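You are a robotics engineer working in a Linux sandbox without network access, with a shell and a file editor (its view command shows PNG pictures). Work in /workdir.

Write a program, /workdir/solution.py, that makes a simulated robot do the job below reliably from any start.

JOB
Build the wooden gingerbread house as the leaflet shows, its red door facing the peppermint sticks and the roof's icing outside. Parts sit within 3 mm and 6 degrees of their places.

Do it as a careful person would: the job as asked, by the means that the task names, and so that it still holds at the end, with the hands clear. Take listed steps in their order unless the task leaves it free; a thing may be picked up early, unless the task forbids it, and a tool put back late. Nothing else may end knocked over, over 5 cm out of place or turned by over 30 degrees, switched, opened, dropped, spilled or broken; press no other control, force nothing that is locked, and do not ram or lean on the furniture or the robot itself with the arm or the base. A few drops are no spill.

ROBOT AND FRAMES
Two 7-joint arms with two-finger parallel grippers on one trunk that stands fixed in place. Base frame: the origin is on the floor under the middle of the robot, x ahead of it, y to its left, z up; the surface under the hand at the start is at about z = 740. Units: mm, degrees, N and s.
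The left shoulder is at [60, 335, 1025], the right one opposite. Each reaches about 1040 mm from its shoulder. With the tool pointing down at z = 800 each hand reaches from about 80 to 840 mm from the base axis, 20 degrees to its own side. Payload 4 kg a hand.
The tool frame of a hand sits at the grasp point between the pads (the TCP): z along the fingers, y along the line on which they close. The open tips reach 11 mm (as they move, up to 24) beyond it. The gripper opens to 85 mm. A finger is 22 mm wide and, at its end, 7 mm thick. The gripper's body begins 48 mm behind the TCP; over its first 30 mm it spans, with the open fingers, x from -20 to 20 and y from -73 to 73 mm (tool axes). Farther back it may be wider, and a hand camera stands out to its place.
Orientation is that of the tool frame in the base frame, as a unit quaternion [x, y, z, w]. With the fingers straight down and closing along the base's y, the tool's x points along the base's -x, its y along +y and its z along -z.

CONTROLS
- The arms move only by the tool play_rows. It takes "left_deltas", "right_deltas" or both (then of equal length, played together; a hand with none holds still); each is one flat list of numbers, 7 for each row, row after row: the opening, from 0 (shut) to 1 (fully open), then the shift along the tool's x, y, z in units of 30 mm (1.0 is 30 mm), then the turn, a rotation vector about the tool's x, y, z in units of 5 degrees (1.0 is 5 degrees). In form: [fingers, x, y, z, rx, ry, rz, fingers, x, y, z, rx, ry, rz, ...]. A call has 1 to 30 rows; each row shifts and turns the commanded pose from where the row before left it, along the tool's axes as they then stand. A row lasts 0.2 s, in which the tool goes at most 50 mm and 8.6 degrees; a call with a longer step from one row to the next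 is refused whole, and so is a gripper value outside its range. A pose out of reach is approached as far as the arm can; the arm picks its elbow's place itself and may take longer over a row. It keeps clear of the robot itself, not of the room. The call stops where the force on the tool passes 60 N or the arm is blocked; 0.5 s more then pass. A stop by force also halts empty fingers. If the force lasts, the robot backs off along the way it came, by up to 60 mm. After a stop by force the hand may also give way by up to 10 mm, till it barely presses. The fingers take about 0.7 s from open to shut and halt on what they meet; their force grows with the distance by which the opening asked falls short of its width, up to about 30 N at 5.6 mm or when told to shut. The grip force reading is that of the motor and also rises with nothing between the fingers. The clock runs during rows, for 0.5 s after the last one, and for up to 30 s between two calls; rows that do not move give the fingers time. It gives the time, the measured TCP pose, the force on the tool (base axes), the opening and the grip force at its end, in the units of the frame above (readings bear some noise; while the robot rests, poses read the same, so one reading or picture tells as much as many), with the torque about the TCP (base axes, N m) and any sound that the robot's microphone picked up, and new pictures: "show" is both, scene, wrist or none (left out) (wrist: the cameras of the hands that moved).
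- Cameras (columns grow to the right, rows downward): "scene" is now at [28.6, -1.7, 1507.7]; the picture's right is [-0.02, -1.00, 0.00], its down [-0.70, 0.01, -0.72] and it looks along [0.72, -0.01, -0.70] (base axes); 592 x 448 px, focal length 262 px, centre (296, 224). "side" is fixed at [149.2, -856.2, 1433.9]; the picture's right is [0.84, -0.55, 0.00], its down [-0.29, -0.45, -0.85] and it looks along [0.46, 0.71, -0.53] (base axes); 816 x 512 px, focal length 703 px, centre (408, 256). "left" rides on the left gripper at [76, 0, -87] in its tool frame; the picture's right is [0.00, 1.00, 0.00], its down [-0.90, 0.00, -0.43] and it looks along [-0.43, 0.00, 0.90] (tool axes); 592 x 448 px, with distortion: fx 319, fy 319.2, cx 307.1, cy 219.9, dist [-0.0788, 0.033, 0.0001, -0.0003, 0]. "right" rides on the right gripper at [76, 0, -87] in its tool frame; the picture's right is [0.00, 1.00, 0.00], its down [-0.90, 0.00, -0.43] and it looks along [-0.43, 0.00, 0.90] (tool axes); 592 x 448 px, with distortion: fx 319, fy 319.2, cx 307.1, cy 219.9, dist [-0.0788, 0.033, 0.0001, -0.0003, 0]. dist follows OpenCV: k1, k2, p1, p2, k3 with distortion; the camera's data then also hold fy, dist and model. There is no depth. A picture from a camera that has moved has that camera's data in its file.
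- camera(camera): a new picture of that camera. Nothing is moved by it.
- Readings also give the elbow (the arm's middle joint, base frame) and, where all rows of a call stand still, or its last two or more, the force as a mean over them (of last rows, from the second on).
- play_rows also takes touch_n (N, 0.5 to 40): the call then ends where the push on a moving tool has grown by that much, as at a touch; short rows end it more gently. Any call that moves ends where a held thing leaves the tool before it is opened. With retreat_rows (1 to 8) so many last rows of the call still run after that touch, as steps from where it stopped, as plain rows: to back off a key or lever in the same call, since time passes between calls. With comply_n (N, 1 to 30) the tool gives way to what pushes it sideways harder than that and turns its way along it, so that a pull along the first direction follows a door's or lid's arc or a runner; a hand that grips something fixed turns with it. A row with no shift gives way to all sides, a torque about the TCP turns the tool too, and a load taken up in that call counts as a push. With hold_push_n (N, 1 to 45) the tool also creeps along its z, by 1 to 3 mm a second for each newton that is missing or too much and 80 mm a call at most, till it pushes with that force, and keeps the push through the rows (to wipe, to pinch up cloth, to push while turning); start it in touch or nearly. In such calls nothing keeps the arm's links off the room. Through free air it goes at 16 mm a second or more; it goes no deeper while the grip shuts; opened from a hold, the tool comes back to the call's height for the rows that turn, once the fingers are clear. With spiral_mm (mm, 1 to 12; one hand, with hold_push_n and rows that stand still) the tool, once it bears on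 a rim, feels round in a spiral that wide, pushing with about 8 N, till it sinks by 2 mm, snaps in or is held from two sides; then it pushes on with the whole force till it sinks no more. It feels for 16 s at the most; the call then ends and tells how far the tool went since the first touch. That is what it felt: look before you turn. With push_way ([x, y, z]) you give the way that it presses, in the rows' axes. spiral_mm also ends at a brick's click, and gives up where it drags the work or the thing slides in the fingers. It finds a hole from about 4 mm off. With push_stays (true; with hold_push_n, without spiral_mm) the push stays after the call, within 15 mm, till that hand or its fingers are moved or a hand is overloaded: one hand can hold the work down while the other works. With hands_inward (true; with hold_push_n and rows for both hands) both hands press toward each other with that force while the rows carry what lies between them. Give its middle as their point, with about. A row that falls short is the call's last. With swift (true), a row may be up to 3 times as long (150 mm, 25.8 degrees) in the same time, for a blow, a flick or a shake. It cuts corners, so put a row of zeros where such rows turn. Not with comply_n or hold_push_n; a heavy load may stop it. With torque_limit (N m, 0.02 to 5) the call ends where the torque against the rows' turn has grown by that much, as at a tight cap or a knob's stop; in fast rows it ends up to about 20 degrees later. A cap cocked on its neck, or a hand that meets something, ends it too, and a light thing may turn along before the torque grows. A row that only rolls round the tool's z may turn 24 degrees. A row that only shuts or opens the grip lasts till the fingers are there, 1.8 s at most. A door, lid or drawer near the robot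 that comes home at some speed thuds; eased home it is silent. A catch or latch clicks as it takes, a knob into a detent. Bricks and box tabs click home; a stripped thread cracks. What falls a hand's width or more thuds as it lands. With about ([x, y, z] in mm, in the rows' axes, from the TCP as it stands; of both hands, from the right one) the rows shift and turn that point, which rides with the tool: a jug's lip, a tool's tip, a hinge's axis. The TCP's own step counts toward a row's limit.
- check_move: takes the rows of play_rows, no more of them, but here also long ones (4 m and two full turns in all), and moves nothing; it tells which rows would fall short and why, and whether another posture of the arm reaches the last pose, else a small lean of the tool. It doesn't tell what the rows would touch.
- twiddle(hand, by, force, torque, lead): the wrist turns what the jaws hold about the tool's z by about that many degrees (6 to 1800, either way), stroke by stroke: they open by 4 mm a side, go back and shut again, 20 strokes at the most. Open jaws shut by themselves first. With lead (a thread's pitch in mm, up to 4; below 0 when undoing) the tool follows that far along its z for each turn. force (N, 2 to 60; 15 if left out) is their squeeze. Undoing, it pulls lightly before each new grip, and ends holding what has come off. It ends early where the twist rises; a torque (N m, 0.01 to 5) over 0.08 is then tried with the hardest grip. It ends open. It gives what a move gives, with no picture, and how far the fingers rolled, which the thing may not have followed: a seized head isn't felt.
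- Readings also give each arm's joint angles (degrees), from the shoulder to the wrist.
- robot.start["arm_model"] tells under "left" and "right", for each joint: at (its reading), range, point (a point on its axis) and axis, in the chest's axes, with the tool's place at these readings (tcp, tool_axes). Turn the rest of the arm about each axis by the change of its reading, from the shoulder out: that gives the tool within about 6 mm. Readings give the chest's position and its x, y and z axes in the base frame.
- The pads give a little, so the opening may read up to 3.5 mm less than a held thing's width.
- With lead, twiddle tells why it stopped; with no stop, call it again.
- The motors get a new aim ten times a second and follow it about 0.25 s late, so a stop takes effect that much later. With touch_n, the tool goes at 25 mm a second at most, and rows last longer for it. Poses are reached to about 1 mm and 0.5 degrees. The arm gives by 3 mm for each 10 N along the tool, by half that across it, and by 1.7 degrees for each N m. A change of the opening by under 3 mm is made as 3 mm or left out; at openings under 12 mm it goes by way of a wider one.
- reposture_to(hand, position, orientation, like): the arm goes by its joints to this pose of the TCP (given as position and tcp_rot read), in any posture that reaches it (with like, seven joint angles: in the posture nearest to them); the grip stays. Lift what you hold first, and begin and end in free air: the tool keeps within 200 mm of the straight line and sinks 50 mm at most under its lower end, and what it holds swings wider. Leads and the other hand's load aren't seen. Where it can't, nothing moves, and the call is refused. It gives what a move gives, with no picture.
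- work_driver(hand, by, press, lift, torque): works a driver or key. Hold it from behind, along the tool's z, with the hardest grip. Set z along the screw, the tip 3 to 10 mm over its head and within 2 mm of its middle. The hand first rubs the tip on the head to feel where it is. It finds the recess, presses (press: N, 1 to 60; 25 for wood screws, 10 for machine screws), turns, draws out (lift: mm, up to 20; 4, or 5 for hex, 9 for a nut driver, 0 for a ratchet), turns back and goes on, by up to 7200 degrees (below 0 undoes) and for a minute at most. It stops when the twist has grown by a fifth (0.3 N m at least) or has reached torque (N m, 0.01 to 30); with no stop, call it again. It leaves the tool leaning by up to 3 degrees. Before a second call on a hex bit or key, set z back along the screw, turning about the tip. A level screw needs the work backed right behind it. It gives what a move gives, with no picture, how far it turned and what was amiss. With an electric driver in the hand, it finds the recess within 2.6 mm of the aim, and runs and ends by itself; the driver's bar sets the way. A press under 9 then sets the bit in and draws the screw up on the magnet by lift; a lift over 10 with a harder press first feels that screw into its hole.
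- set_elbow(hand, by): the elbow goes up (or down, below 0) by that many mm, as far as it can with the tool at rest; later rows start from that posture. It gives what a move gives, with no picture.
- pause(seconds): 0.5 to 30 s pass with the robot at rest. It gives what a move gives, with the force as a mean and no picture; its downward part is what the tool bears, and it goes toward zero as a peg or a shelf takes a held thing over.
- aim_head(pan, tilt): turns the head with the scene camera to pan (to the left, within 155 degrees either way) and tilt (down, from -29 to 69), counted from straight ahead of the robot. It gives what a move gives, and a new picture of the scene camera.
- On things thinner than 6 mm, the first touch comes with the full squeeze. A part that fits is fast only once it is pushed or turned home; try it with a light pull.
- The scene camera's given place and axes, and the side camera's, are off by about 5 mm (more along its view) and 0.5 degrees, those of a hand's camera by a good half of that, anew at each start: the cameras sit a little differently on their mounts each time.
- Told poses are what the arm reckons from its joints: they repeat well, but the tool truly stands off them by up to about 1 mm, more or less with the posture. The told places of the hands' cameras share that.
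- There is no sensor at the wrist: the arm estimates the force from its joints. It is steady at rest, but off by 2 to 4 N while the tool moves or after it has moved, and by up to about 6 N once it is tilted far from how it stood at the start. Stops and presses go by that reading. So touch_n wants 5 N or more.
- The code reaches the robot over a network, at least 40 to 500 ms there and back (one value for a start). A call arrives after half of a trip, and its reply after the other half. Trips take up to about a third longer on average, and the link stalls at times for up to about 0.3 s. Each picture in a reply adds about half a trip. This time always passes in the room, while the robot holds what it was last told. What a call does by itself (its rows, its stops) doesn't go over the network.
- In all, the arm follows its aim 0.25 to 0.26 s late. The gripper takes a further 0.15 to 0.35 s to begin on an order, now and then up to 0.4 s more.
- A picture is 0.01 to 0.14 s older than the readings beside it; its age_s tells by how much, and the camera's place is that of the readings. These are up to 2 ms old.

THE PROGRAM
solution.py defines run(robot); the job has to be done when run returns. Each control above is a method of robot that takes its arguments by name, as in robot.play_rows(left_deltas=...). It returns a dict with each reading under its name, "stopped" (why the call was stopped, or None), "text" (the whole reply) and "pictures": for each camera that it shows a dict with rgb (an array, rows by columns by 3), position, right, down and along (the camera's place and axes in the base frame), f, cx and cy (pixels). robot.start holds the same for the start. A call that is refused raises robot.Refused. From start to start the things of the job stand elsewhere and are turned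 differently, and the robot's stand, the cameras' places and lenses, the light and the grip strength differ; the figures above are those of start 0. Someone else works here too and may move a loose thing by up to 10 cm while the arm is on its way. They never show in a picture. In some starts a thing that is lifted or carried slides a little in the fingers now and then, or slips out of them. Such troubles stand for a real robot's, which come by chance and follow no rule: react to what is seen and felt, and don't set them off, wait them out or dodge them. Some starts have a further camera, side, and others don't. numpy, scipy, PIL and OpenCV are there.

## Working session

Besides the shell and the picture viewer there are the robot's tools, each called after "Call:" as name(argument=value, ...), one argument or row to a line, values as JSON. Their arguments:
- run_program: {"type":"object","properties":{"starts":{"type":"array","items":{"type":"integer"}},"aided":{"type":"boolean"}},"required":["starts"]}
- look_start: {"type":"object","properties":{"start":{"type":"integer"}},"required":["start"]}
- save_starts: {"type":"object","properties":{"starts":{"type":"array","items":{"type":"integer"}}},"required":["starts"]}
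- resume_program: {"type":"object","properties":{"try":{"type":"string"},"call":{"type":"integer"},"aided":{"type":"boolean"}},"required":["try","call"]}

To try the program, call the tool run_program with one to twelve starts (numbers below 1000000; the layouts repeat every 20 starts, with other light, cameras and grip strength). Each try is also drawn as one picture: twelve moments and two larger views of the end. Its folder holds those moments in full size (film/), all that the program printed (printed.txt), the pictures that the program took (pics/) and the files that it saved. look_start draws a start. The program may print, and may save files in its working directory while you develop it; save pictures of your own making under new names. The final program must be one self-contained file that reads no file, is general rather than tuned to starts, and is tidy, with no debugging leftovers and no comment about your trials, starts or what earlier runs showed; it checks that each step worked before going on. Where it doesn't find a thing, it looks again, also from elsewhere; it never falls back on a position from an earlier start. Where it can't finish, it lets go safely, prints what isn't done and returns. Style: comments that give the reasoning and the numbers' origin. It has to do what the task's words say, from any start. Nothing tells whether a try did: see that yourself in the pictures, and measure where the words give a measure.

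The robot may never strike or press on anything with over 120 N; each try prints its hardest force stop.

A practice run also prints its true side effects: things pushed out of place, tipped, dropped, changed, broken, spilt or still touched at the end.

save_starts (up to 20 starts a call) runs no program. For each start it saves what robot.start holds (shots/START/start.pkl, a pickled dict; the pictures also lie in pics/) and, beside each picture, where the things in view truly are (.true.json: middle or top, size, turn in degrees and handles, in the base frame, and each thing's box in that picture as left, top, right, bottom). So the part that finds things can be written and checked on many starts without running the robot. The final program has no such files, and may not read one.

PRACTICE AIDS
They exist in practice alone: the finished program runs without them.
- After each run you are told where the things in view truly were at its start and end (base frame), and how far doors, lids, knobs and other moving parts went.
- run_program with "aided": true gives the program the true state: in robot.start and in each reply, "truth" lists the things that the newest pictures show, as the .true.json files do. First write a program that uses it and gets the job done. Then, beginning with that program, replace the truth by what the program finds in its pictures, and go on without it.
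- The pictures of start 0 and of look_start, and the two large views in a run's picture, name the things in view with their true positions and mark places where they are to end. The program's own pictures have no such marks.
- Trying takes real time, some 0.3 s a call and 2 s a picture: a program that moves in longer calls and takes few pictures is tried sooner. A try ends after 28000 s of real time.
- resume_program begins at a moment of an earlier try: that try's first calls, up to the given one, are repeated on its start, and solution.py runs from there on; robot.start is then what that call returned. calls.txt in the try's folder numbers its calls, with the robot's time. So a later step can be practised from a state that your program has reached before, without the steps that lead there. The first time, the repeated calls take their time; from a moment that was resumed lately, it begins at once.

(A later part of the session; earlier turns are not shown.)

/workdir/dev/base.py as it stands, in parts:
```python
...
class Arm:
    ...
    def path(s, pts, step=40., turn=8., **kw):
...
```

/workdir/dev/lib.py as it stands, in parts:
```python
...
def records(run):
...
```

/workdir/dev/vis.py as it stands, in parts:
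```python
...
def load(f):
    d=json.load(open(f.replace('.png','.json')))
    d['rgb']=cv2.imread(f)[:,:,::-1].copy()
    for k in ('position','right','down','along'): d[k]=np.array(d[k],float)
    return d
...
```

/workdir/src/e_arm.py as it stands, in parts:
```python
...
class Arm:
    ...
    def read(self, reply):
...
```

```bash
cd /workdir; sed -n 290,540p src/g_job.py
```

```text
        before = self.kit.base.pose
        self.follow(self.kit.base, view)
        if apart(before, self.kit.base.pose)[0] > 8:
            raise Trouble('the snow base has been moved')
        return held[2, 3] - seen[2, 3]

    def choose_place(self, arm, part):
        """Of the part's like poses on the base, the one that leaves the opened hand most room."""
        def cost(place):
            tool = self.kit.base.pose @ place @ inverse(part.local)
            yaw = arm.outward_yaw(tool)
            return abs(yaw - 80) / 100 + (yaw < -25) * 20 - self.gap(arm, tool, 8, arm.grasp.opening, [self.kit.base])
        return min((part.place @ turn(z=yaw) for yaw in part.turns), key=cost)

    def let_go(self, arm, place, opening):
        part, arm.load = arm.load, None
        part.parent, part.local, part.state = self.kit.base, place, 'placed'
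        arm.grip(opening)

    def insert(self, arm, part):
        """Sets a part's tab, peg or tenon into its hole."""
        base, place = self.kit.base, self.choose_place(arm, part)
        depth = 27 if part.kind == 'chimney' else TAB

        def tool(height, aside=(0, 0), yaw=0.0):
            return base.pose @ shift(*aside, height) @ place @ turn(z=yaw) @ inverse(part.local)

        # A wall has only 1 mm to spare on each side between the gables, so it comes down askew, and so far
        # inward that its end can't catch on a gable's edge as it is squared. The ornaments come down a little
        # outward, away from the roof's overhang and the gables' hooks.
        askew = 30 * arm.side * (part.kind == 'wall')
        away = unit(place[:2, 3] - (HOUSE_X, 0)) * dict(wall=-16, stick=12, tree=12, gumdrop=12).get(part.kind, 0)
        self.go_over(arm, base, lambda: tool(depth + ROOM, away, askew))
        arm.move(tool(arm.at[2, 3] - tool(0)[2, 3], away, askew), tool(depth + ROOM, away, askew), step=20)
        arm.move(tool(depth + ROOM, away), tool(depth + ROOM), step=10, swing=5)
        slid = self.look_at_load(arm)

        def feel(aside):
            """Lowers the part till it touches; gives how far above home it is if it never slid."""
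            start = min(arm.at[2, 3] - tool(0)[2, 3], depth + 10)
            if not arm.move(tool(start + 1, aside), tool(depth + 4, aside), step=4, touch=8):
                arm.move(tool(depth + 2, aside), tool(-4 - max(slid, 0), aside), step=3, touch=8)
            return arm.at[2, 3] - tool(0)[2, 3] + slid

        # Chamfers lead it in from 1.2 mm off, so the tries lie 1.8 mm apart. If it has slid down the
        # fingers, home feels like the rim; then the touches on the true rim tell the two apart.
        tries = [(0, 0), (0, 0), *circle(0, 0, 1.8, 6), *circle(0, 0, 3.4, 10), (0, 0)]
        touches = []
        while tries:
            aside = tries.pop(0)
            height = feel(aside)
            touches.append((height, aside))
            rim = max(depth - 1, *(touch[0] for touch in touches))
            if height < rim - 7.5:
                break
            deepest, there = min(touches, key=lambda touch: touch[0])
            if len(touches) == 1 and height < TAB - 3:
                tries.insert(0, 4 * unit(place[:2, 0] * np.sign(place[:2, 0] @ (away + 0.1))))
            elif deepest < rim - 7.5 and len(touches) < 30:
                tries.insert(0, there)
            arm.move(lifted(arm.at, depth + 4), step=7)
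        else:
            # Its hold was misjudged; passing it from hand to hand measures that anew.
            arm.grasp = arm.grasp._replace(for_placing=False)
            arm.move(tool(depth + ROOM), tool(depth + ROOM, away), tool(depth + ROOM, away, askew), step=7, swing=5)
            raise Trouble('the %s does not go into its hole' % part.name)
        self.let_go(arm, place, arm.grasp.opening)
        arm.move(arm.at @ shift(z=-50), step=15)

    def lay_roof(self, arm, part):
        """Stands a panel in the hooks and lowers it on one finger, since the other would be trapped under it."""
        base, side = self.kit.base, np.sign(part.place[1, 3])

        def tool(height):
            # 1 mm up the slope, from where it slides into the hooks by itself.
            return base.pose @ roof_place(side, 75) @ shift(0.6, 0, height + 0.8) @ inverse(part.local)

        self.go_over(arm, base, lambda: tool(30))
        arm.move(tool(30), step=20)
        slid = self.look_at_load(arm)
        if not arm.move(tool(20), tool(10), step=4, touch=6):
            arm.move(tool(6), tool(-6 - max(slid, 0)), step=2, touch=5)
        # The hooks' tips are 6 mm above their corners.
        if arm.at[2, 3] - tool(0)[2, 3] > 4:
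            arm.grasp = arm.grasp._replace(for_placing=part.troubles % 3 < 2)
            arm.move(tool(30), step=7)
            raise Trouble('the %s does not go down into the hooks' % part.name)
        standing = base.pose @ roof_place(side, 75)
        grip = inverse(standing) @ arm.at
        self.let_go(arm, part.place, 24)
        # The upper edge rests on the inner pad, ever nearer its tip. The second panel falls the last
        # 7 degrees, as the finger would otherwise press on the first.
        arc = [(68, 21), (60, 13), (53, 9), (47, 6), (42, 6), (40, 6)]
        if sum(other.kind == 'roof' for other in self.kit.on(base)) > 1:
            arc = arc[:4]
        waypoints = []
        for slope, overlap in arc:
            edge = apply(inverse(roof_place(side, 75)) @ roof_place(side, slope), (PLATE / 2, 0, ROOF_LENGTH - TAB))
            position = (edge[0] - 24 / 2, grip[1, 3], edge[2] + finger_tip(24) - overlap)
            waypoints.append(standing @ pose(position, grip[:3, :3]))
        arm.move(*waypoints, step=4)
        arm.move(arm.at @ shift(z=-11), step=3)
        arm.move(lifted(arm.at, 50), step=15)

    def straighten(self, part):
        """A gable has 6 degrees of play in its slot and stays leaning once it is past 4; a finger pushes it back."""
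        home, part.is_pinpointed = self.kit.base.pose @ part.place, False
        normal = home[:3, 0] * np.sign(home[:3, 0] @ part.pose[:3, 2])
        # A roof panel drags the other gable along, so under one the two are left to share the lean.
        is_roofed = any(p.kind == 'roof' and p.off(self.kit.base.pose @ p.place)[0] < 20 for p in self.kit.parts)
        arm = self.arm_for(part.middle + (0, 50 * (-1) ** part.troubles, 0))
        # Under the roof only its lower half and its hooks can be got at.
        for y, z in ((0, 100), (48 * arm.side, 45), (0, 60), (74 * arm.side, 65), (0, 15)):
            upright = apply(home, (0, y, z)) + normal * PLATE / 2
            leaning = normal * (normal @ (apply(part.pose, (0, y, z)) - apply(home, (0, y, z))) + 1)
            if self.poke(arm, part, upright + leaning, normal, -leaning * (0.6 if is_roofed else 1)):
                part.parent, part.local, part.state = self.kit.base, part.place, 'placed'
                if self.verify(arm, part, [self.look(arm)]):
                    return
                break
        raise Trouble('the %s still leans' % part.name)

    # ------------------------------------------------------------ the whole

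    def prepare(self, attempt):
        """Finds the kit and calibrates the hands' cameras on it; later attempts look with the head turned."""
        self.clear_hands()
        reply = self.robot.aim_head(pan=(0, 20, -20)[attempt % 3], tilt=52) if attempt else self.robot.start
        self.find_base(reply['pictures'])
        for arm in self.arms:
            self.park(arm)
        self.calibrate(self.right)
        self.lay_out(self.kit.base.pose)
        self.park(self.right)
        self.calibrate(self.left, self.kit.base.pose)

    def inspect(self):
        """Looks the house over from three sides; what isn't in its place afterwards counts as loose or lost."""
        base = self.kit.base
        arm = self.left if self.left.at[1, 3] - base.middle[1] < base.middle[1] - self.right.at[1, 3] else self.right
        self.park(self.other(arm))
        views = self.look_round(arm, apply(base.pose, (0, 0, 40)), (260, 320, 380))
        self.follow(base, views[0])
        # Under the roof a wall can neither be seen well nor get out of its slot.
        roofed = sum(part.kind == 'roof' for part in self.kit.on(base)) == 2
        return all(self.verify(arm, part, views) for part in self.kit.on(base) if not (roofed and part.kind == 'wall'))

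    def advance(self, part):
        """Takes the part one step toward its place."""
        if part.state != 'held':
            part.earlier_troubles = part.troubles
        if part.state == 'waiting':
            self.pick(part)
        elif part.state == 'lost':
            self.find(part)
        elif part.state == 'loose':
            mm, degrees = part.off(self.kit.base.pose @ part.place)
            if not part.is_pinpointed:
                self.look_closely(part, self.close_views(self.arm_for(part.middle), part))
            elif part.kind == 'gable' and mm < 8 and degrees < 8:
                self.straighten(part)
            else:
                self.fetch(part)
        else:
            arm = self.left if self.left.load is part else self.right
            self.park(self.other(arm))
            if part.troubles > part.earlier_troubles + 3:
                return self.set_down(arm)
            if arm.is_wound_up and (part.troubles > part.earlier_troubles or arm.joints[5] < 0):
                self.park(arm)
            if not arm.grasp.for_placing:
                return self.hand_over(arm)
            (self.lay_roof if part.kind == 'roof' else self.insert)(arm, part)
            if not self.verify(arm, part, [self.look(arm)]):
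                raise Trouble('the %s does not sit in its place' % part.name)

    def build(self):
        """Works through the leaflet's steps. The house is inspected before the roof goes on,
        before the chimney and at the end; also after each trouble, and once a loose part has been fetched."""
        for attempt in range(6):
            try:
                self.prepare(attempt)
                break
            except (Trouble, self.robot.Refused) as trouble:
                print('%s; looking again' % trouble)
        else:
            raise Failure('the kit was not found')
        inspected, is_suspect = None, False     # how many parts were still to do when the house was last found sound
        for _ in range(250):                    # two steps a part, and plenty to spare for troubles
            to_do = [part for part in self.kit.parts if part.state != 'placed']
            part = next((arm.load for arm in self.arms if arm.load), to_do[0] if to_do else None)
            state = part.state if part else 'waiting'
            is_stage = not part or state == 'waiting' and part.name in ('right roof panel', 'chimney')
            is_due = is_stage and inspected != len(to_do) or is_suspect and state in ('waiting', 'loose')
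            try:
                if is_due and self.kit.on(self.kit.base):
                    is_suspect = not self.inspect()
                    inspected = None if is_suspect else len(to_do)
                elif part:
                    self.advance(part)
                    is_suspect |= state == 'loose' and part.state == 'held'
                else:
                    return
            except (Trouble, self.robot.Refused) as trouble:
                print('%s; trying again' % trouble)
                part, is_suspect = part or self.kit.parts[-1], True
                part.troubles += 1
                if part.troubles > 16:
                    raise Failure('the %s gave trouble too often' % part.name) from trouble
        raise Failure('the parts do not stay in their places')

    def set_down(self, arm):
        """Lowers what the hand holds onto its side's block, or where that is crowded onto the table, and lets go."""
        part = arm.load
        standing = [body for body in self.kit.parts if body.state in ('waiting', 'placed', 'loose')]
        spots = [apply(self.kit.board.pose, (x, arm.side * y, 40)) for y in (250, 440) for x in (0, -70, 70)]
        spot = max(spots, key=lambda spot: clearance(part.shape, pose(spot - part.middle) @ part.pose, standing, 45))
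        # The hand goes upright if it can. However it leans, the wrist (55 mm in radius) stays above the block.
        for tool in (hand_pose(spot, arm.side * 90), hand_pose(spot, arm.yaw_and_lean(arm.at)[0]), arm.at):
            with contextlib.suppress(Shortfall):
                if self.try_travel(arm, pose(spot - apply(tool @ part.local, part.shape.middle)) @ tool, True):
                    break
        lowest = min(*apply(part.pose, part.shape.corners)[:, 2], arm.linkage(arm.joints)[0][5, 2] - 100)
        arm.move(lifted(arm.at, self.kit.table.pose[2, 3] - lowest), step=5, touch=6)
        arm.move(lifted(arm.at, 3))     # else the opening fingers might drag what they touch
        arm.load, part.state = None, 'loose'
        part.put(part.pose, None)
        arm.grip(arm.grasp.opening)
        arm.move(arm.at @ shift(z=-50), step=15)

    def clear_hands(self):
        """Leaves both hands empty and out of the way. Till the kit is found they stay where they started."""
        for arm in sorted((arm for arm in self.arms if arm.backdrop), key=lambda arm: bool(arm.load)):
            with contextlib.suppress(Trouble, self.robot.Refused):
                if arm.load:
                    self.set_down(arm)
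                self.park(arm)


def run(robot):
    job = Job(robot)
    try:
        job.build()
        print('The house is built.')
    except Exception as error:      # whatever has ended the job, the hands must still let go and leave
        missing = ', '.join(part.name for part in job.kit.parts if part.state != 'placed')
        print('Not finished: %s. Not done: %s.' % (error, missing or 'the last inspection'))
    job.clear_hands()
```

```bash
cd /workdir; cat src/a_geom.py src/d_kit.py; cat dev/mk.sh dev/mid.py dev/drop.py dev/drop2.py dev/t53.py
```

```text
"""Builds the wooden gingerbread house.

The program knows the kit's shapes and the leaflet's steps, and keeps a model of where everything
is. The head's camera finds the snow base roughly; both hands' cameras are calibrated on it, and
from then on the model is corrected, before each grasp and each insertion, by fitting its edges to
the hands' pictures. Each part is drawn out of its block, lowered into its place till it touches,
and looked at afterwards. A part that has slipped or been moved is searched for, picked up as it
lies and, if need be, passed between the hands till it is held the right way.
"""
import contextlib
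import functools
import itertools
import typing

import cv2
import numpy as np
from scipy.optimize import least_squares
from scipy.spatial import ConvexHull
from scipy.spatial.transform import Rotation


# ---------------------------------------------------------------- poses
# A pose is a 4 x 4 matrix; lengths are in mm and angles in degrees.

def vec(*values):
    return np.array(values, float)


def unit(v):
    return v / np.maximum(np.linalg.norm(v, axis=-1, keepdims=True), 1e-9)


def ranked(rated):
    """From pairs of a merit and a thing: the things, the best first."""
    return [thing for _, thing in sorted(rated, key=lambda pair: -pair[0])]


def pose(position=(0, 0, 0), rotation=None):
    T = np.eye(4)
    T[:3, 3] = position
    if rotation is not None:
        T[:3, :3] = rotation
    return T


def shift(x=0.0, y=0.0, z=0.0):
    return pose((x, y, z))


def turn(x=0.0, y=0.0, z=0.0):
    """The turn with this rotation vector."""
    return pose(rotation=cv2.Rodrigues(np.radians(vec(x, y, z)))[0])


def step_pose(step):
    """The pose for six numbers: a shift and a rotation vector."""
    return shift(*step[:3]) @ turn(*step[3:])


def pose_step(T):
    return np.r_[T[:3, 3], Rotation.from_matrix(T[:3, :3]).as_rotvec(degrees=True)]


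def inverse(T):
    return pose(-T[:3, :3].T @ T[:3, 3], T[:3, :3].T)


def apply(T, points):
    return np.asarray(points) @ T[:3, :3].T + T[:3, 3]


def apart(A, B):
    """How far two poses are apart: mm and degrees."""
    step = pose_step(inverse(A) @ B)
    return np.linalg.norm(step[:3]), np.linalg.norm(step[3:])


UP = vec(0, 0, 1)
FINGERS_DOWN = turn(y=180)


# ---------------------------------------------------------------- the kit

BASE_Z = 774.0      # first guess of the base's top: table 740, pastry board 14, base 20
HOUSE_X = 30.0      # the middle of the house, on the base


class Part(Body):
    """A part of the house. It starts at `seat` on its block; `place` is its pose on the base."""

    def __init__(self, name, kind, shape, block, seat, place):
        super().__init__(name, shape, seat, block)
        self.kind, self.block, self.seat, self.place = kind, block, seat, place
        self.is_round = kind in ('stick', 'gumdrop')
        # The turns about its own upright after which it looks the same.
        self.turns = range(0, 360, 15) if self.is_round else (0,) if kind == 'roof' or 'door' in name else (0, 180)
        self.state = 'waiting'      # then held and placed; after a fall, lost and then loose
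        self.is_pinpointed = False  # while loose: seen closely, and not touched since
        self.troubles = 0
        self.earlier_troubles = 0   # those from before it was last picked up

    def off(self, home):
        """How far its middle is from where it would be at this pose, and how far it is turned: mm and degrees."""
        mm = np.linalg.norm(self.middle - apply(home, self.shape.middle))
        if self.is_round:
            upright = self.pose[:3, 2] @ home[:3, 2]
            return mm, np.degrees(np.arccos(min(1, abs(upright) if self.kind == 'stick' else upright)))
        return mm, min(apart(self.pose, home @ turn(z=yaw))[1] for yaw in self.turns)


def roof_place(side, slope=SLOPE):
    """A roof panel with its foot in the hooks of one side (1 is the left), at this slope."""
    return (shift(HOUSE_X, side * HOOK[0], HOOK[1]) @ turn(z=-90 * side) @ turn(y=90 - SLOPE)
            @ shift(z=PLATE * np.sin(np.radians(slope - SLOPE))) @ turn(y=SLOPE - slope) @ shift(-PLATE / 2, 0, TAB))


class Kit:
    """The base, the two slotted blocks and the parts, in the order of the leaflet's steps.

    The base's x axis points from the sticks' holes to the house, so the door looks along -x.
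    `where` is the base's pose; the blocks' poses are first guesses, which the pictures then correct.
    """

    def __init__(self, where):
        self.base = Body('snow base', snow_base(), where)
        self.board = Body('board', Shape([box('board', (-160, 160), (-380, 380), (-14, 0))]), where @ shift(10, 0, -20))
        self.table = Body('table', Shape([box('table', (-210, 600), (-1500, 630), (-40, 0))]), shift(z=-14), self.board)
        # The leaflets lean back somewhere behind the board, and a wall runs along the table's left end.
        leaflets = Solid('room', *([(220, y, 0), (280, y, 260), (500, y, 260), (500, y, 0)] for y in (-900, 150)))
        side_wall = box('room', (-900, 600), (630, 700), (-40, 1200))
        self.backdrop = Body('backdrop', Shape([leaflets, side_wall]), np.eye(4), self.board)
        left = Body('left block', slotted_block(
            [slot(x, 0, 6.8, width) for x, width in ((105, 60.8), (55, 60.8), (5, 44.8), (-45, 44.8))]
            + [slot(-100, y, 6.8, 16.8) for y in (-40, 40)]), where @ shift(10, 250, -2))
        right = Body('right block', slotted_block(
            [slot(105, 0, 6.8, 125.8), slot(55, 0, 6.8, 125.8), slot(-5, 0, 16.8, 14.8)]
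            + [circle(-45, y, 6.4) for y in (-55, 55)]
            + [circle(-100, y, 4.4) for y in (-55, 0, 55)]), where @ shift(10, -250, -2))
        self.holders = [self.base, left, right]
        self.parts = [
            Part('window gable', 'gable', gable(False), left, shift(105), shift(75)),
            Part('door gable', 'gable', gable(True), left, shift(55), shift(-15)),
            Part('right wall', 'wall', wall(), left, shift(5), shift(HOUSE_X, -50) @ turn(z=-90)),
            Part('left wall', 'wall', wall(), left, shift(-45), shift(HOUSE_X, 50) @ turn(z=-90)),
            Part('right roof panel', 'roof', roof(), right, shift(55), roof_place(-1)),
            Part('left roof panel', 'roof', roof(), right, shift(105), roof_place(1)),
            Part('chimney', 'chimney', chimney(), right, shift(-5), shift(HOUSE_X, 0, 108.5)),
            Part('left stick', 'stick', stick(), right, shift(-45, 55), shift(-47, 32)),
            Part('right stick', 'stick', stick(), right, shift(-45, -55), shift(-47, -32)),
            Part('left tree', 'tree', tree(), left, shift(-100, -40), shift(-22, 98)),
            Part('right tree', 'tree', tree(), left, shift(-100, 40), shift(-22, -98)),
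            Part('red gumdrop', 'gumdrop', gumdrop('red'), right, shift(-100, -55), shift(-76, 80)),
            Part('yellow gumdrop', 'gumdrop', gumdrop('yellow'), right, shift(-100, 55), shift(-80, 0)),
            Part('green gumdrop', 'gumdrop', gumdrop('green'), right, shift(-100, 0), shift(-76, -80))]

    def on(self, holder):
        return [part for part in self.parts if part.parent is holder]

    @property
    def bodies(self):
        """Everything whose place is known."""
        known = [part for part in self.parts if part.state != 'lost']
        return [self.table, self.backdrop, self.board, *self.holders, *known]


# ---------------------------------------------------------------- grasps

class Grasp(typing.NamedTuple):
    """The tool's pose in a part's frame, the opening to come with, and the width between the pads."""
    pose: np.ndarray
    opening: float
    width: float
    for_placing: bool = False


def placing_grasps(part, side):
    """How the hand of this side holds a part to place it: from above, in each of its like turns."""
    height, aside, tilt, opening, width = dict(
        gable=(98, 0, 0, 32, 6), wall=(58, 0, 0, 26, 6), tree=(58, 0, 0, 26, 6),
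        roof=(66, 22, 0, 26, 6),            # beside the notch
        chimney=(50, 0, 0, 50, 30),
        stick=(50, 7, -14, 30, 12),         # for these the hand leans back from the roof's overhang
        gumdrop=(30.5, 4, -12, 36, 21))[part.kind]
    tool = FINGERS_DOWN @ turn(y=tilt) @ shift(aside)
    return [Grasp(shift(z=height) @ turn(z=yaw + 90 * side) @ tool, opening, width, True) for yaw in part.turns]


def pinches(part):
    """Where a part has two parallel faces: a pose midway between them, with y across them, and their distance."""
    across = dict(x=turn(z=90), y=turn(), z=turn(x=90))
    listed = dict(
        gable=[(0, 0, -6, 'y', 60)],
        wall=[(0, 0, -6, 'y', 44), (0, 0, 27, 'z', 78), (0, 30, 33, 'z', 66), (0, -30, 33, 'z', 66),
              (0, 0, 22, 'y', 81.8)],
        tree=[(0, 0, -6, 'y', 16), (0, 0, 0, 'y', 23.6)],
        roof=[*((5.5, y, 27.5, 'z', 8) for y in (-25, 0, 25)),
              *((0, y, 29.5, 'z', 83) for y in (-56, -40, -24, 24, 40, 56)), (0, 0, 24, 'z', 72)],
        chimney=[(0, 0, -4, 'x', 16), (0, 0, -4, 'y', 14), (0, 0, 30, 'x', 29.6), (0, 0, 24, 'y', 32),
                 (0, 0, 19.75, 'z', 63.5)],
        stick=[(0, 0, z, 'y', 12) for z in (-4, 8, 24, 40)] + [(0, 0, 17.75, 'z', 59.5)],
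        gumdrop=[(0, 0, -6, 'y', 8), (0, 0, 7, 'y', 21.5), (0, 0, 4.5, 'z', 32)])[part.kind]
    if part.kind in ('gable', 'wall', 'tree', 'roof'):
        listed += [(0, y, z, 'x', PLATE) for y in range(-54, 55, 18) for z in range(-4, 110, 18)
                   if (part.shape.heights(np.insert(circle(y, z, 4, 4), 0, 0, 1)) < 0).all()]
    spins = [0]
    if part.is_round:       # level across it as it lies, a little off that, and square to it
        spins = np.degrees(np.arctan2(part.pose[2, 1], part.pose[2, 0])) + vec(0, 20, -20, 90)
    return [(turn(z=spin) @ shift(x, y, z) @ across[axis], width) for x, y, z, axis, width in listed
            for spin in (spins if axis == 'y' else spins[:1])]


def shallow_grasps(part):
    """Tool poses all round each pinch, with the fingertips only just at it, and the pinch's width."""
    return [(middle @ turn(y=angle) @ shift(aside, 0, -finger_tip(width)), width) for middle, width in pinches(part)
            for angle in range(0, 360, 15) for aside in ((0,) if width == PLATE else (0, -6.5, 6.5, -9, 9))]


def hold(part, tool, width):
    """How many square mm of the part both pads would bear on; 0 if the fingers would meet it elsewhere first."""
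    pad = np.mgrid[-10:11:2, 0:1, -36.5:0:1.5].reshape(3, -1).T + (0, 0, finger_tip(width))
    bearing = [part.shape.heights(apply(tool, pad + (0, side * (width / 2 - 0.8), 0))) < 0 for side in (1, -1)]
    area = 2 * 1.5 * np.all(bearing, 0).sum()
    free = area and clearance(gripper(round(width + 4)), tool @ shift(z=finger_tip(width) - finger_tip(width + 4)),
                              [Body(part.name, part.shape, np.eye(4))], 2) > 1.1
    return area * free


def way_out(part, grasp):
    """The first move with a part that was loose: back the way the hand came, or out of a hole that it stands in."""
    way = part.pose[:3, 2] if grasp.for_placing else -(part.pose @ grasp.pose)[:3, 2]
    return way * (22 if way[2] > 0.99 else 50)


def room_between(first, second):
    """The gap between two hands, while the second comes to take a part from the first and the first then leaves."""
    holder = [Body('hand', gripper(round(opening)), first.pose) for opening in (first.width, first.opening)]
    return min(clearance(gripper(round(opening)), second.pose @ shift(z=-back), holder, 12)
               for opening, back in ((second.width, 0), (second.opening, 0), (second.opening, 20)))


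def takeovers(part, grasp, side):
    """The placing grasps with which the hand of this side can take the part from this grasp, the roomiest first."""
    options = placing_grasps(part, side)[::2 if part.is_round else 1]
    return ranked([(room, option) for option in options if (room := room_between(grasp, option)) > 3])


def room_to_take_over(part, grasp, side):
    """The most room, up to 12 mm, that the hand of this side would have; -3 if it can't take the part for placing."""
    if grasp.for_placing:
        return 12
    options = takeovers(part, grasp, side)
    return room_between(grasp, options[0]) if options else -3


def stopgaps(part, grasp, side):
    """Grasps with which the other hand can hold the part meanwhile, so that the hand of this side can take it anew."""
    def is_handy(tool):
        """About square to the first hand, and from the part's side, so that its top stays free."""
        return -0.6 < tool[:3, 2] @ grasp.pose[:3, 2] < 0.1 and -0.1 < tool[2, 2] < 0.6

    def has_room(option):
        alone = [Body(part.name, part.shape, np.eye(4))]
        return (clearance(gripper(round(option.opening)), option.pose, alone, 3) > 2.5
                and room_between(grasp, option) > 4 and takeovers(part, option, side))

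    options = [Grasp(tool @ shift(z=8) @ turn(z=roll), min(85, width + 16), width)
               for tool, width in shallow_grasps(part) for roll in (0, 180) if width < 70 and is_handy(tool)]
    options = ranked([(area, option) for option in options if (area := hold(part, option.pose, option.width)) > 30])
    return list(itertools.islice(filter(has_room, options), 4))
#!/bin/bash
# usage: mk.sh file...  -> solution.py from the library and these files
cd /workdir; cat src/[a-y]_*.py "$@" > solution.py; python -m py_compile solution.py && wc -l solution.py

# ======== dev only: sets the state up by hand for a resume of a plain try
import json
def _pic(run, n):
    import glob
    f = glob.glob('/workdir/runs/%s/pics/%03d_*.png' % (run, n))[0]
    d = json.load(open(f.replace('.png', '.json'))); d['rgb'] = cv2.imread(f)[:, :, ::-1].copy(); return d
def _restore(s, run, base, right, left):
    s.lay_out(shift(*base))
    for arm, ns in ((s.right, right), (s.left, left)):
        pics = iter(ns)
        def look(a):
            v = View(_pic(run, next(pics)), a.mount, a.white, a.world)
            v.hands = [Body('hand', gripper(50), v.told @ inverse(Arm.CAMERA))]; return v
        s.look, s.travel = look, lambda *a, **k: None
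        s.calibrate(arm, None if arm is s.right else s.kit.base.pose)
        if arm is s.right: s.lay_out(s.kit.base.pose)
        del s.look, s.travel
    for arm in s.arms:
        arm.read(s.robot.start); arm.opening = arm.width; arm.is_wound_up = False
def _prepare(s, attempt):
    run = '036_start179'
    _restore(s, run, (399, -100, 774), (13, 18, 23, 28), (36, 41, 46, 51))
    for p in s.kit.parts[:10]: p.parent, p.local, p.state = s.kit.base, p.place, 'placed'
    p, arm = s.kit.parts[10], s.left
    views = [View(_pic(run, n), arm.mount, arm.white, arm.world) for n in (463, 467, 472)]
    for v in views: v.hands = [Body('hand', gripper(85), v.told @ inverse(Arm.CAMERA))]
    p.put(shift(216, -72, 750), None); p.state = 'loose'
    cells = vec(205, -50, 760) + np.mgrid[-60:61:4, -60:61:4, -30:31:4].reshape(3, -1).T
    f = locate(p, views, s.kit.bodies, cells)
    p.put(pose(-50 * arm.at[:3, 2]) @ p.pose, arm.hand); p.state = 'held'
    log('tree', f.match, p.middle)
    arm.load, arm.grasp, arm.opening = p, Grasp(inverse(p.local), 34, 16), 0
    p.troubles = p.earlier_troubles = 3
Job.prepare = _prepare
_elb = Rec._dump
def _dump3(s, x):
    _elb(s, x); n, kw, r = x
    if n in ('set_elbow', 'reposture_to') and isinstance(r, dict):
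        h = kw['hand']; log(n.upper(), h, kw.get('by'), r[h + '_elbow'], r[h + '_joint angles'], r['stopped'], r['text'].split('\n')[-1][:150])
Rec._dump = _dump3

# ======== dev only: practice drops
RNG = np.random.default_rng(int(time.time() * 1e6) % 2 ** 32)
DROP = set()
_travel = Job.travel
def _travel2(s, arm, goal, stay_high=False):
    if arm.load and arm.load.name in DROP:
        DROP.discard(arm.load.name)
        w = s.routes(arm, goal)[0][:-1]
        k = int(RNG.integers(1, len(w)))
        poses = arm.steps(w[:k + 1], 22, 7.5)
        if len(poses) > 25: arm.move(*poses[:-25], step=23); poses = poses[-25:]
        d = arm.deltas(poses); rows = d[arm.name + '_deltas']
        for r in range(max(0, len(rows) - 21), len(rows), 7): rows[r] = (arm.grasp.width + 8) / 85
        part = arm.load; arm.load = None
        arm.read(s.robot.play_rows(**d))
        arm.grip(arm.grasp.width + 12)
        part.put(part.pose, None); part.state = 'lost'
        log('PRACTICE DROP', part.name, k, len(w), part.middle - s.kit.base.pose[:3, 3])
        raise Trouble('practice drop')
    return _travel(s, arm, goal, stay_high)
Job.travel = _travel2
_names = [p.name for p in Kit(np.eye(4)).parts]
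DROP.update(RNG.choice(_names, 4, replace=False))
print('practice drops:', ', '.join(n for n in _names if n in DROP))

# ======== dev only: practice drops
RNG = np.random.default_rng(int(time.time() * 1e6) % 2 ** 32)
DROP = set()
_travel = Job.travel
def _travel2(s, arm, goal, stay_high=False):
    if arm.load and arm.load.name in DROP:
        DROP.discard(arm.load.name)
        w = s.routes(arm, goal)[0][:-1]
        k = int(RNG.integers(1, len(w)))
        poses = arm.steps(w[:k + 1], 22, 7.5)
        if len(poses) > 25: arm.move(*poses[:-25], step=23); poses = poses[-25:]
        d = arm.deltas(poses); rows = d[arm.name + '_deltas']
        for r in range(max(0, len(rows) - 21), len(rows), 7): rows[r] = (arm.grasp.width + 8) / 85
        part = arm.load; arm.load = None
        arm.read(s.robot.play_rows(**d))
        arm.grip(arm.grasp.width + 12)
        part.put(part.pose, None); part.state = 'lost'
        log('PRACTICE DROP', part.name, k, len(w), part.middle - s.kit.base.pose[:3, 3])
        raise Trouble('practice drop')
    return _travel(s, arm, goal, stay_high)
Job.travel = _travel2
_names = [p.name for p in Kit(np.eye(4)).parts]
DROP.update(["chimney", *RNG.choice(_names[-3:], 2, replace=False)])
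print('practice drops:', ', '.join(n for n in _names if n in DROP))
exec(open('/workdir/dev/lib.py').read())
from scipy.spatial import ConvexHull
import sys
class R0: start=pickle.load(open('/workdir/shots/0/start.pkl','rb'))
job=Job(R0()); job.lay_out(shift(449,0,774)); kit=job.kit
for a in job.arms: a.hand.local=kit.board.pose@hand_pose((20,a.side*310,260),a.side*90)
for p in kit.parts: p.state='lost'
def rests(p):
    P=p.shape.corners; H=ConvexHull(P); c=p.shape.skin[0].mean(0); out=[]
    for eq,s in zip(H.equations,H.simplices):
        n=eq[:3]; q=c-(n@c+eq[3])*n; A=P[s]; w=np.linalg.lstsq(np.vstack([A.T,np.ones(3)]),np.r_[q,1],rcond=None)[0]
        key=np.array([n[2],np.hypot(n[0],n[1])]) if p.is_round else np.array([n[0] if p.kind=='roof' else abs(n[0]),abs(n[1]),n[2]])
        if w.min()>-0.02 and all(np.linalg.norm(key-k)>0.15 for k,_,_ in out) and -(n@c+eq[3])<(12 if p.kind in('gable','wall','roof','tree') else 99): out.append((key,n,eq[3]))
    return out
for i in map(int,sys.argv[1:]):
    p=kit.parts[i]; p.state='loose'; arm=job.right
    for key,n,d in rests(p):
      for yaw in (20,130):
        R=Rotation.align_vectors([[0,0,-1]],[n])[0].as_matrix(); T=turn(z=yaw)@pose(rotation=R); m=apply(T,p.shape.middle)
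        T=pose(vec(400-m[0],-250-m[1],772-d))@T; p.put(T,None); t=time.process_time()
        G=list(itertools.islice(job.loose_grasps(arm,p),4))
        def how(g):
            if g.for_placing: return 'P'
            o=takeovers(p,g,1)
            if o: return 'w%.0f T%.0f'%(g.width,room_between(g,o[0]))
            o=stopgaps(p,g,-1); return 'w%.0f S(w%.0f r%.0f n%d)'%(g.width,o[0].width,room_between(g,o[0]),len(o))
        print(p.kind,key.round(1),yaw,[how(g) for g in G],'%.0fs'%(time.process_time()-t),flush=True)
    p.state='lost'
```

```bash
cd /workdir; cat dev/lib.py | head -60; cat dev/ed.py; ls shots | tr '\n' ' '; nproc; python - <<'E'
import pickle
s=pickle.load(open('/workdir/shots/0/start.pkl','rb'))
print([k for k in s]); print(s['arm_model']['left'])
E
ls shots/0 shots/0/pics; cat dev/dbg.py | head -60
```

```text
import glob,pickle,json,time
for f in sorted(glob.glob('/workdir/src/[a-y]_*.py')): exec(compile(open(f).read(),f,'exec'),globals())
np.set_printoptions(suppress=True, precision=2, linewidth=200)
def loadpic(f):
    d=json.load(open(f.replace('.png','.json'))); d['rgb']=cv2.imread(f)[:,:,::-1].copy(); return d
def draw(view, edges=(), sc=2, gamma=0.8, crop=None):
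    im=(255*(np.clip(view.raw[:,:,::-1],0,255)/255.)**gamma).astype(np.uint8)
    im=cv2.resize(im,None,fx=sc,fy=sc,interpolation=cv2.INTER_CUBIC)
    for e in edges:
        if e.view is not view: continue
        for p,f,m in zip(e.pixels,e.found,e.merit):
            ok=((m>0)&(abs(f)<1)).any()
            cv2.circle(im,tuple(np.round(((p+.5)*sc-.5)*16).astype(int)),16,(0,255,0) if ok else (255,0,255),-1,cv2.LINE_AA,4)
    if crop: im=im[crop[1]*sc:crop[3]*sc,crop[0]*sc:crop[2]*sc]
    return im
def render(view, scene):
    u,v=np.meshgrid(np.arange(view.size[0]),np.arange(view.size[1]))
    d,o,p,c=cast(view,np.c_[u.ravel(),v.ravel()].astype(float),scene)
    return c.reshape(*u.shape,3)[:,:,::-1].astype(np.uint8), o.reshape(u.shape)
def mont(ims,cols,out):
    h=max(i.shape[0] for i in ims); w=max(i.shape[1] for i in ims)
    ims=[cv2.copyMakeBorder(i,0,h-i.shape[0],0,w-i.shape[1],0) for i in ims]
    while len(ims)%cols: ims.append(np.zeros_like(ims[0]))
    cv2.imwrite(out,np.vstack([np.hstack(ims[r:r+cols]) for r in range(0,len(ims),cols)]))
def label(im,t):
    im=np.ascontiguousarray(im); cv2.putText(im,str(t),(4,14),0,0.5,(0,255,255),1); return im
def rectify(view,T,ur,vr,res=8,grid=10,gamma=0.7):
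    """plane x=0 of T, y to the right (flipped if seen from -x), z up"""
    us=np.arange(ur[0],ur[1],1/res);vs=np.arange(vr[1],vr[0],-1/res)
    U,V=np.meshgrid(us,vs)
    q=view.project(apply(T,np.stack([0*U,U,V],-1))).astype(np.float32)
    im=cv2.remap(view.raw[:,:,::-1],q,None,cv2.INTER_CUBIC)
    im=(255*(np.clip(im,0,255)/255.)**gamma).astype(np.uint8)
    if grid:
        ov=im.copy()
        for a in np.arange(np.ceil(ur[0]/grid)*grid,ur[1],grid):
            x=int(round((a-ur[0])*res)); cv2.line(ov,(x,0),(x,im.shape[0]),(255,255,0),1)
            for o in (im,ov): cv2.putText(o,str(int(a)),(x+2,12),0,0.4,(0,255,255),1)
        for a in np.arange(np.ceil(vr[0]/grid)*grid,vr[1],grid):
            y=int(round((vr[1]-a)*res)); cv2.line(ov,(0,y),(im.shape[1],y),(255,255,0),1)
            for o in (im,ov): cv2.putText(o,str(int(a)),(2,y-2),0,0.4,(0,255,255),1)
        im=cv2.addWeighted(im,0.75,ov,0.25,0)
    return im
def records(run):
    out=[]
    with open(f'/workdir/runs/{run}/rec.pkl','rb') as f:
        while True:
            try: n,kw,r=pickle.load(f)
            except EOFError: break
            if isinstance(r,dict) and r.get('pictures'):
                for p in r['pictures'].values(): p['rgb']=cv2.imdecode(p['rgb'],-1)
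            out.append((n,kw,r))
    return out
def pictures(run):
    """list of dict(cam,pic,tool{left,right},width{},truth)"""
    out=[];last=None
    for i,(n,kw,r) in enumerate(records(run)):
        if not isinstance(r,dict): continue
        if 'left_position' in r: last=r
        if n!='start':
def sub(f,a,b):
    f='/workdir/'+f; s=open(f).read(); assert s.count(a)==1,(f,a,s.count(a)); open(f,'w').write(s.replace(a,b))
def cut(f,a,z,b):
    """replaces from a up to (not including) z"""
    f='/workdir/'+f; s=open(f).read(); assert s.count(a)==1,(f,a,s.count(a)); i=s.index(a); j=s.index(z,i+len(a)) if z else len(s); open(f,'w').write(s[:i]+b+s[j:])
A,B,C,D,E,F,G=('src/'+n for n in ('a_geom.py','b_models.py','c_vision.py','d_kit.py','e_arm.py','f_job.py','g_job.py'))
0 1 10 11 12 13 14 15 16 17 18 19 2 3 4 5 6 7 8 9 2
['stopped', 'text', 'time_s', 'left_position', 'left_tcp_rot', 'left_force', 'left_ft_torque', 'left_grip_width', 'left_grasp_force', 'left_joint angles', 'left_elbow', 'right_position', 'right_tcp_rot', 'right_force', 'right_ft_torque', 'right_grip_width', 'right_grasp_force', 'right_joint angles', 'right_elbow', 'chest position', 'chest axes', 'head pan, tilt', 'pictures', 'arm_model']
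{'at': [0.27, 19.44, -37.95, 81.37, 11.89, 83.21, 141.95], 'range': [[-175.0, 175.0], [-126.0, 126.0], [-175.0, 175.0], [2.0, 145.0], [-175.0, 175.0], [-117.0, 117.0], [-175.0, 175.0]], 'point': [[60.0, 330.0, -128.4], [60.0, 335.4, 0.0], [130.1, 341.4, 198.4], [196.4, 336.1, 398.1], [355.7, 203.6, 374.8], [438.4, 138.6, 362.3], [438.3, 138.5, 194.8]], 'axis': [[0.0, 0.0, -1.0], [0.0047, 1.0, 0.0], [0.3328, -0.0016, 0.943], [0.5837, 0.7858, -0.2047], [0.7822, -0.6118, -0.118], [0.6161, 0.7877, 0.0], [0.0001, -0.0001, -1.0]], 'slides': [False, False, False, False, False, False, False], 'tcp': [438.4, 138.4, 52.8], 'tool_axes': [[-1.0, -0.0003, -0.0001], [-0.0003, 1.0, -0.0001], [0.0001, -0.0001, -1.0]]}
shots/0:
pics
start.pkl

shots/0/pics:
000_left.json
000_left.png
000_left.true.json
000_right.json
000_right.png
000_right.true.json
000_scene.json
000_scene.png
000_scene.true.json
000_side.json
000_side.png
000_side.true.json

# ======== dev only: logging
import sys, traceback
LOG = open('log.txt', 'w')
CTX = dict(truth=None, t=0, n=0)
def log(*a):
    print('[%d %.0f]' % (CTX['n'], CTX['t']), *a, file=LOG); LOG.flush()
_dump = Rec._dump
def _dump2(s, x):
    _dump(s, x); n, kw, r = x
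    if n != 'start': CTX['n'] += 1
    if isinstance(r, dict):
        CTX['t'] = r.get('time_s', CTX['t'])
        if r.get('truth') and r.get('pictures'): CTX['truth'] = r['truth']
        if r.get('stopped') and "row's line" not in r['stopped']: log('STOPPED', r['stopped'])
        snd = [l for l in r.get('text', '').split('\n') if 'sound' in l or 'heard' in l]
        if snd: log('SOUND', snd)
        if n == 'check_move' and 'would fall short' in r['text']: log('CHECK', r['text'][:300].replace('\n', ' | '))
Rec._dump = _dump2
def truth_of(b):
    key = {'wall': 'side wall', 'roof': 'roof', 'stick': 'stick', 'tree': 'tree'}.get(getattr(b, 'kind', ''), 'slotted' if 'block' in b.name else b.name)
    c = [t for t in CTX['truth'] or [] if key in t['name']]
    if not c: return ''
    t = min(c, key=lambda t: np.linalg.norm(t['centre'] - b.middle))
    return 'truth-model %s yaw %s tilt %s' % (t['centre'] - b.middle, t['yaw'], t['tilt'])
_fit = Fit.__init__
QUIET = [0]
def _fit2(s, body, *a, **k):
    _fit(s, body, *a, **k)
    if not QUIET[0]: log('   fit', body.name, 'match %.2f n %d' % (s.match, s.count), s.step, truth_of(body))
Fit.__init__ = _fit2
_move = Arm.move
def _move2(s, *w, **k):
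    r = _move(s, *w, **k)
    log('   move', s.name, k.get('touch') or '', 'TOUCH' if r else '', 'at', s.at[:3, 3], 'err', s.at[:3, 3] - w[-1][:3, 3], '%.2f' % apart(s.at, w[-1])[1], 'w', s.width, 'q', s.joints.round().astype(int))
    return r
Arm.move = _move2
def _wrap(name):
    f = getattr(Job, name)
    def g(s, *a, **k):
        log(name, *[x.name for x in a if hasattr(x, 'name')])
        t = time.process_time()
        try:
            r = f(s, *a, **k)
        except (Trouble, s.robot.Refused) as e:
            log('TROUBLE in', name, e); raise
        if isinstance(r, (bool, np.bool_, float)): log('  ->', name, r)
        if time.process_time() - t > 8: log('  cpu', name, '%.0f' % (time.process_time() - t))
        return r
    setattr(Job, name, g)
for _n in ('calibrate', 'pick', 'insert', 'lay_roof', 'look_at_load', 'take', 'fetch', 'poke', 'drag', 'hand_over', 'measure_hold', 'straighten',
           'inspect', 'find', 'look_closely', 'verify', 'set_down', 'loose_grasps'): _wrap(_n)
_cal = calibrate
def calibrate(arm, base, s):
    r = _cal(arm, base, s); log('MOUNT', arm.name, pose_step(arm.mount), 'base', pose_step(base.pose), 'worst %.1f' % r, arm.white); return r
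_best = best_fit
def best_fit(part, *a):
    QUIET[0] += 1
    try: f = _best(part, *a)
    finally: QUIET[0] -= 1
```

```bash
cd /workdir; python - <<'E'
import json
for n in range(20):
    t=json.load(open(f'/workdir/shots/{n}/pics/000_scene.true.json'))
    t=t if isinstance(t,list) else t.get('things',t)
    for x in t:
        if 'base' in x['name'] and 'snow' in x['name']: print(n,{k:v for k,v in x.items() if k in('centre','middle','yaw','turn','top')})
E
python - <<'E'
exec(open('/workdir/dev/lib.py').read())
import pickle
import os
print([d for d in sorted(os.listdir('/workdir/runs')) if os.path.exists('/workdir/runs/%s/rec.pkl'%d)][-12:])
R=records('035_start151')
for n,kw,r in R:
    if n=='reposture_to' and isinstance(r,dict): print(kw['hand'],np.round(kw['position']),r[kw['hand']+'_joint angles'])
E
```

```text
3 {'centre': [449.0, 100.0, 764.0], 'yaw': -90.0}
4 {'centre': [399.0, 0.0, 764.0], 'yaw': -90.0}
10 {'centre': [399.0, 0.0, 764.0], 'yaw': -90.0}
['033_start149', '034_start160', '034_start161', '034_start162', '034_start163', '034_start164', '034_start165', '035_start151', '035_start161', '038_start179', '040_start179', '041_start179']
left [ 438.  358. 1014.] [-42.1, 18.1, -49.4, 98.0, 14.3, 70.8, 79.3]
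right [ 438. -262. 1014.] [-33.3, 22.0, -59.4, 97.1, 19.6, 72.3, 59.9]
left [ 430.  360. 1014.] [-42.4, 16.1, -47.8, 99.6, 12.5, 69.8, 81.5]
right [ 428. -260. 1014.] [-33.6, 20.6, -59.5, 98.6, 18.6, 71.8, 59.4]
left [ 430.  360. 1014.] [-42.8, 16.4, -48.4, 99.4, 12.9, 70.0, 81.3]
left [ 430.  360. 1014.] [-41.5, 16.1, -46.9, 99.3, 12.6, 70.3, 81.5]
right [ 428. -260. 1014.] [-33.8, 20.6, -59.7, 98.5, 18.6, 71.9, 59.6]
```

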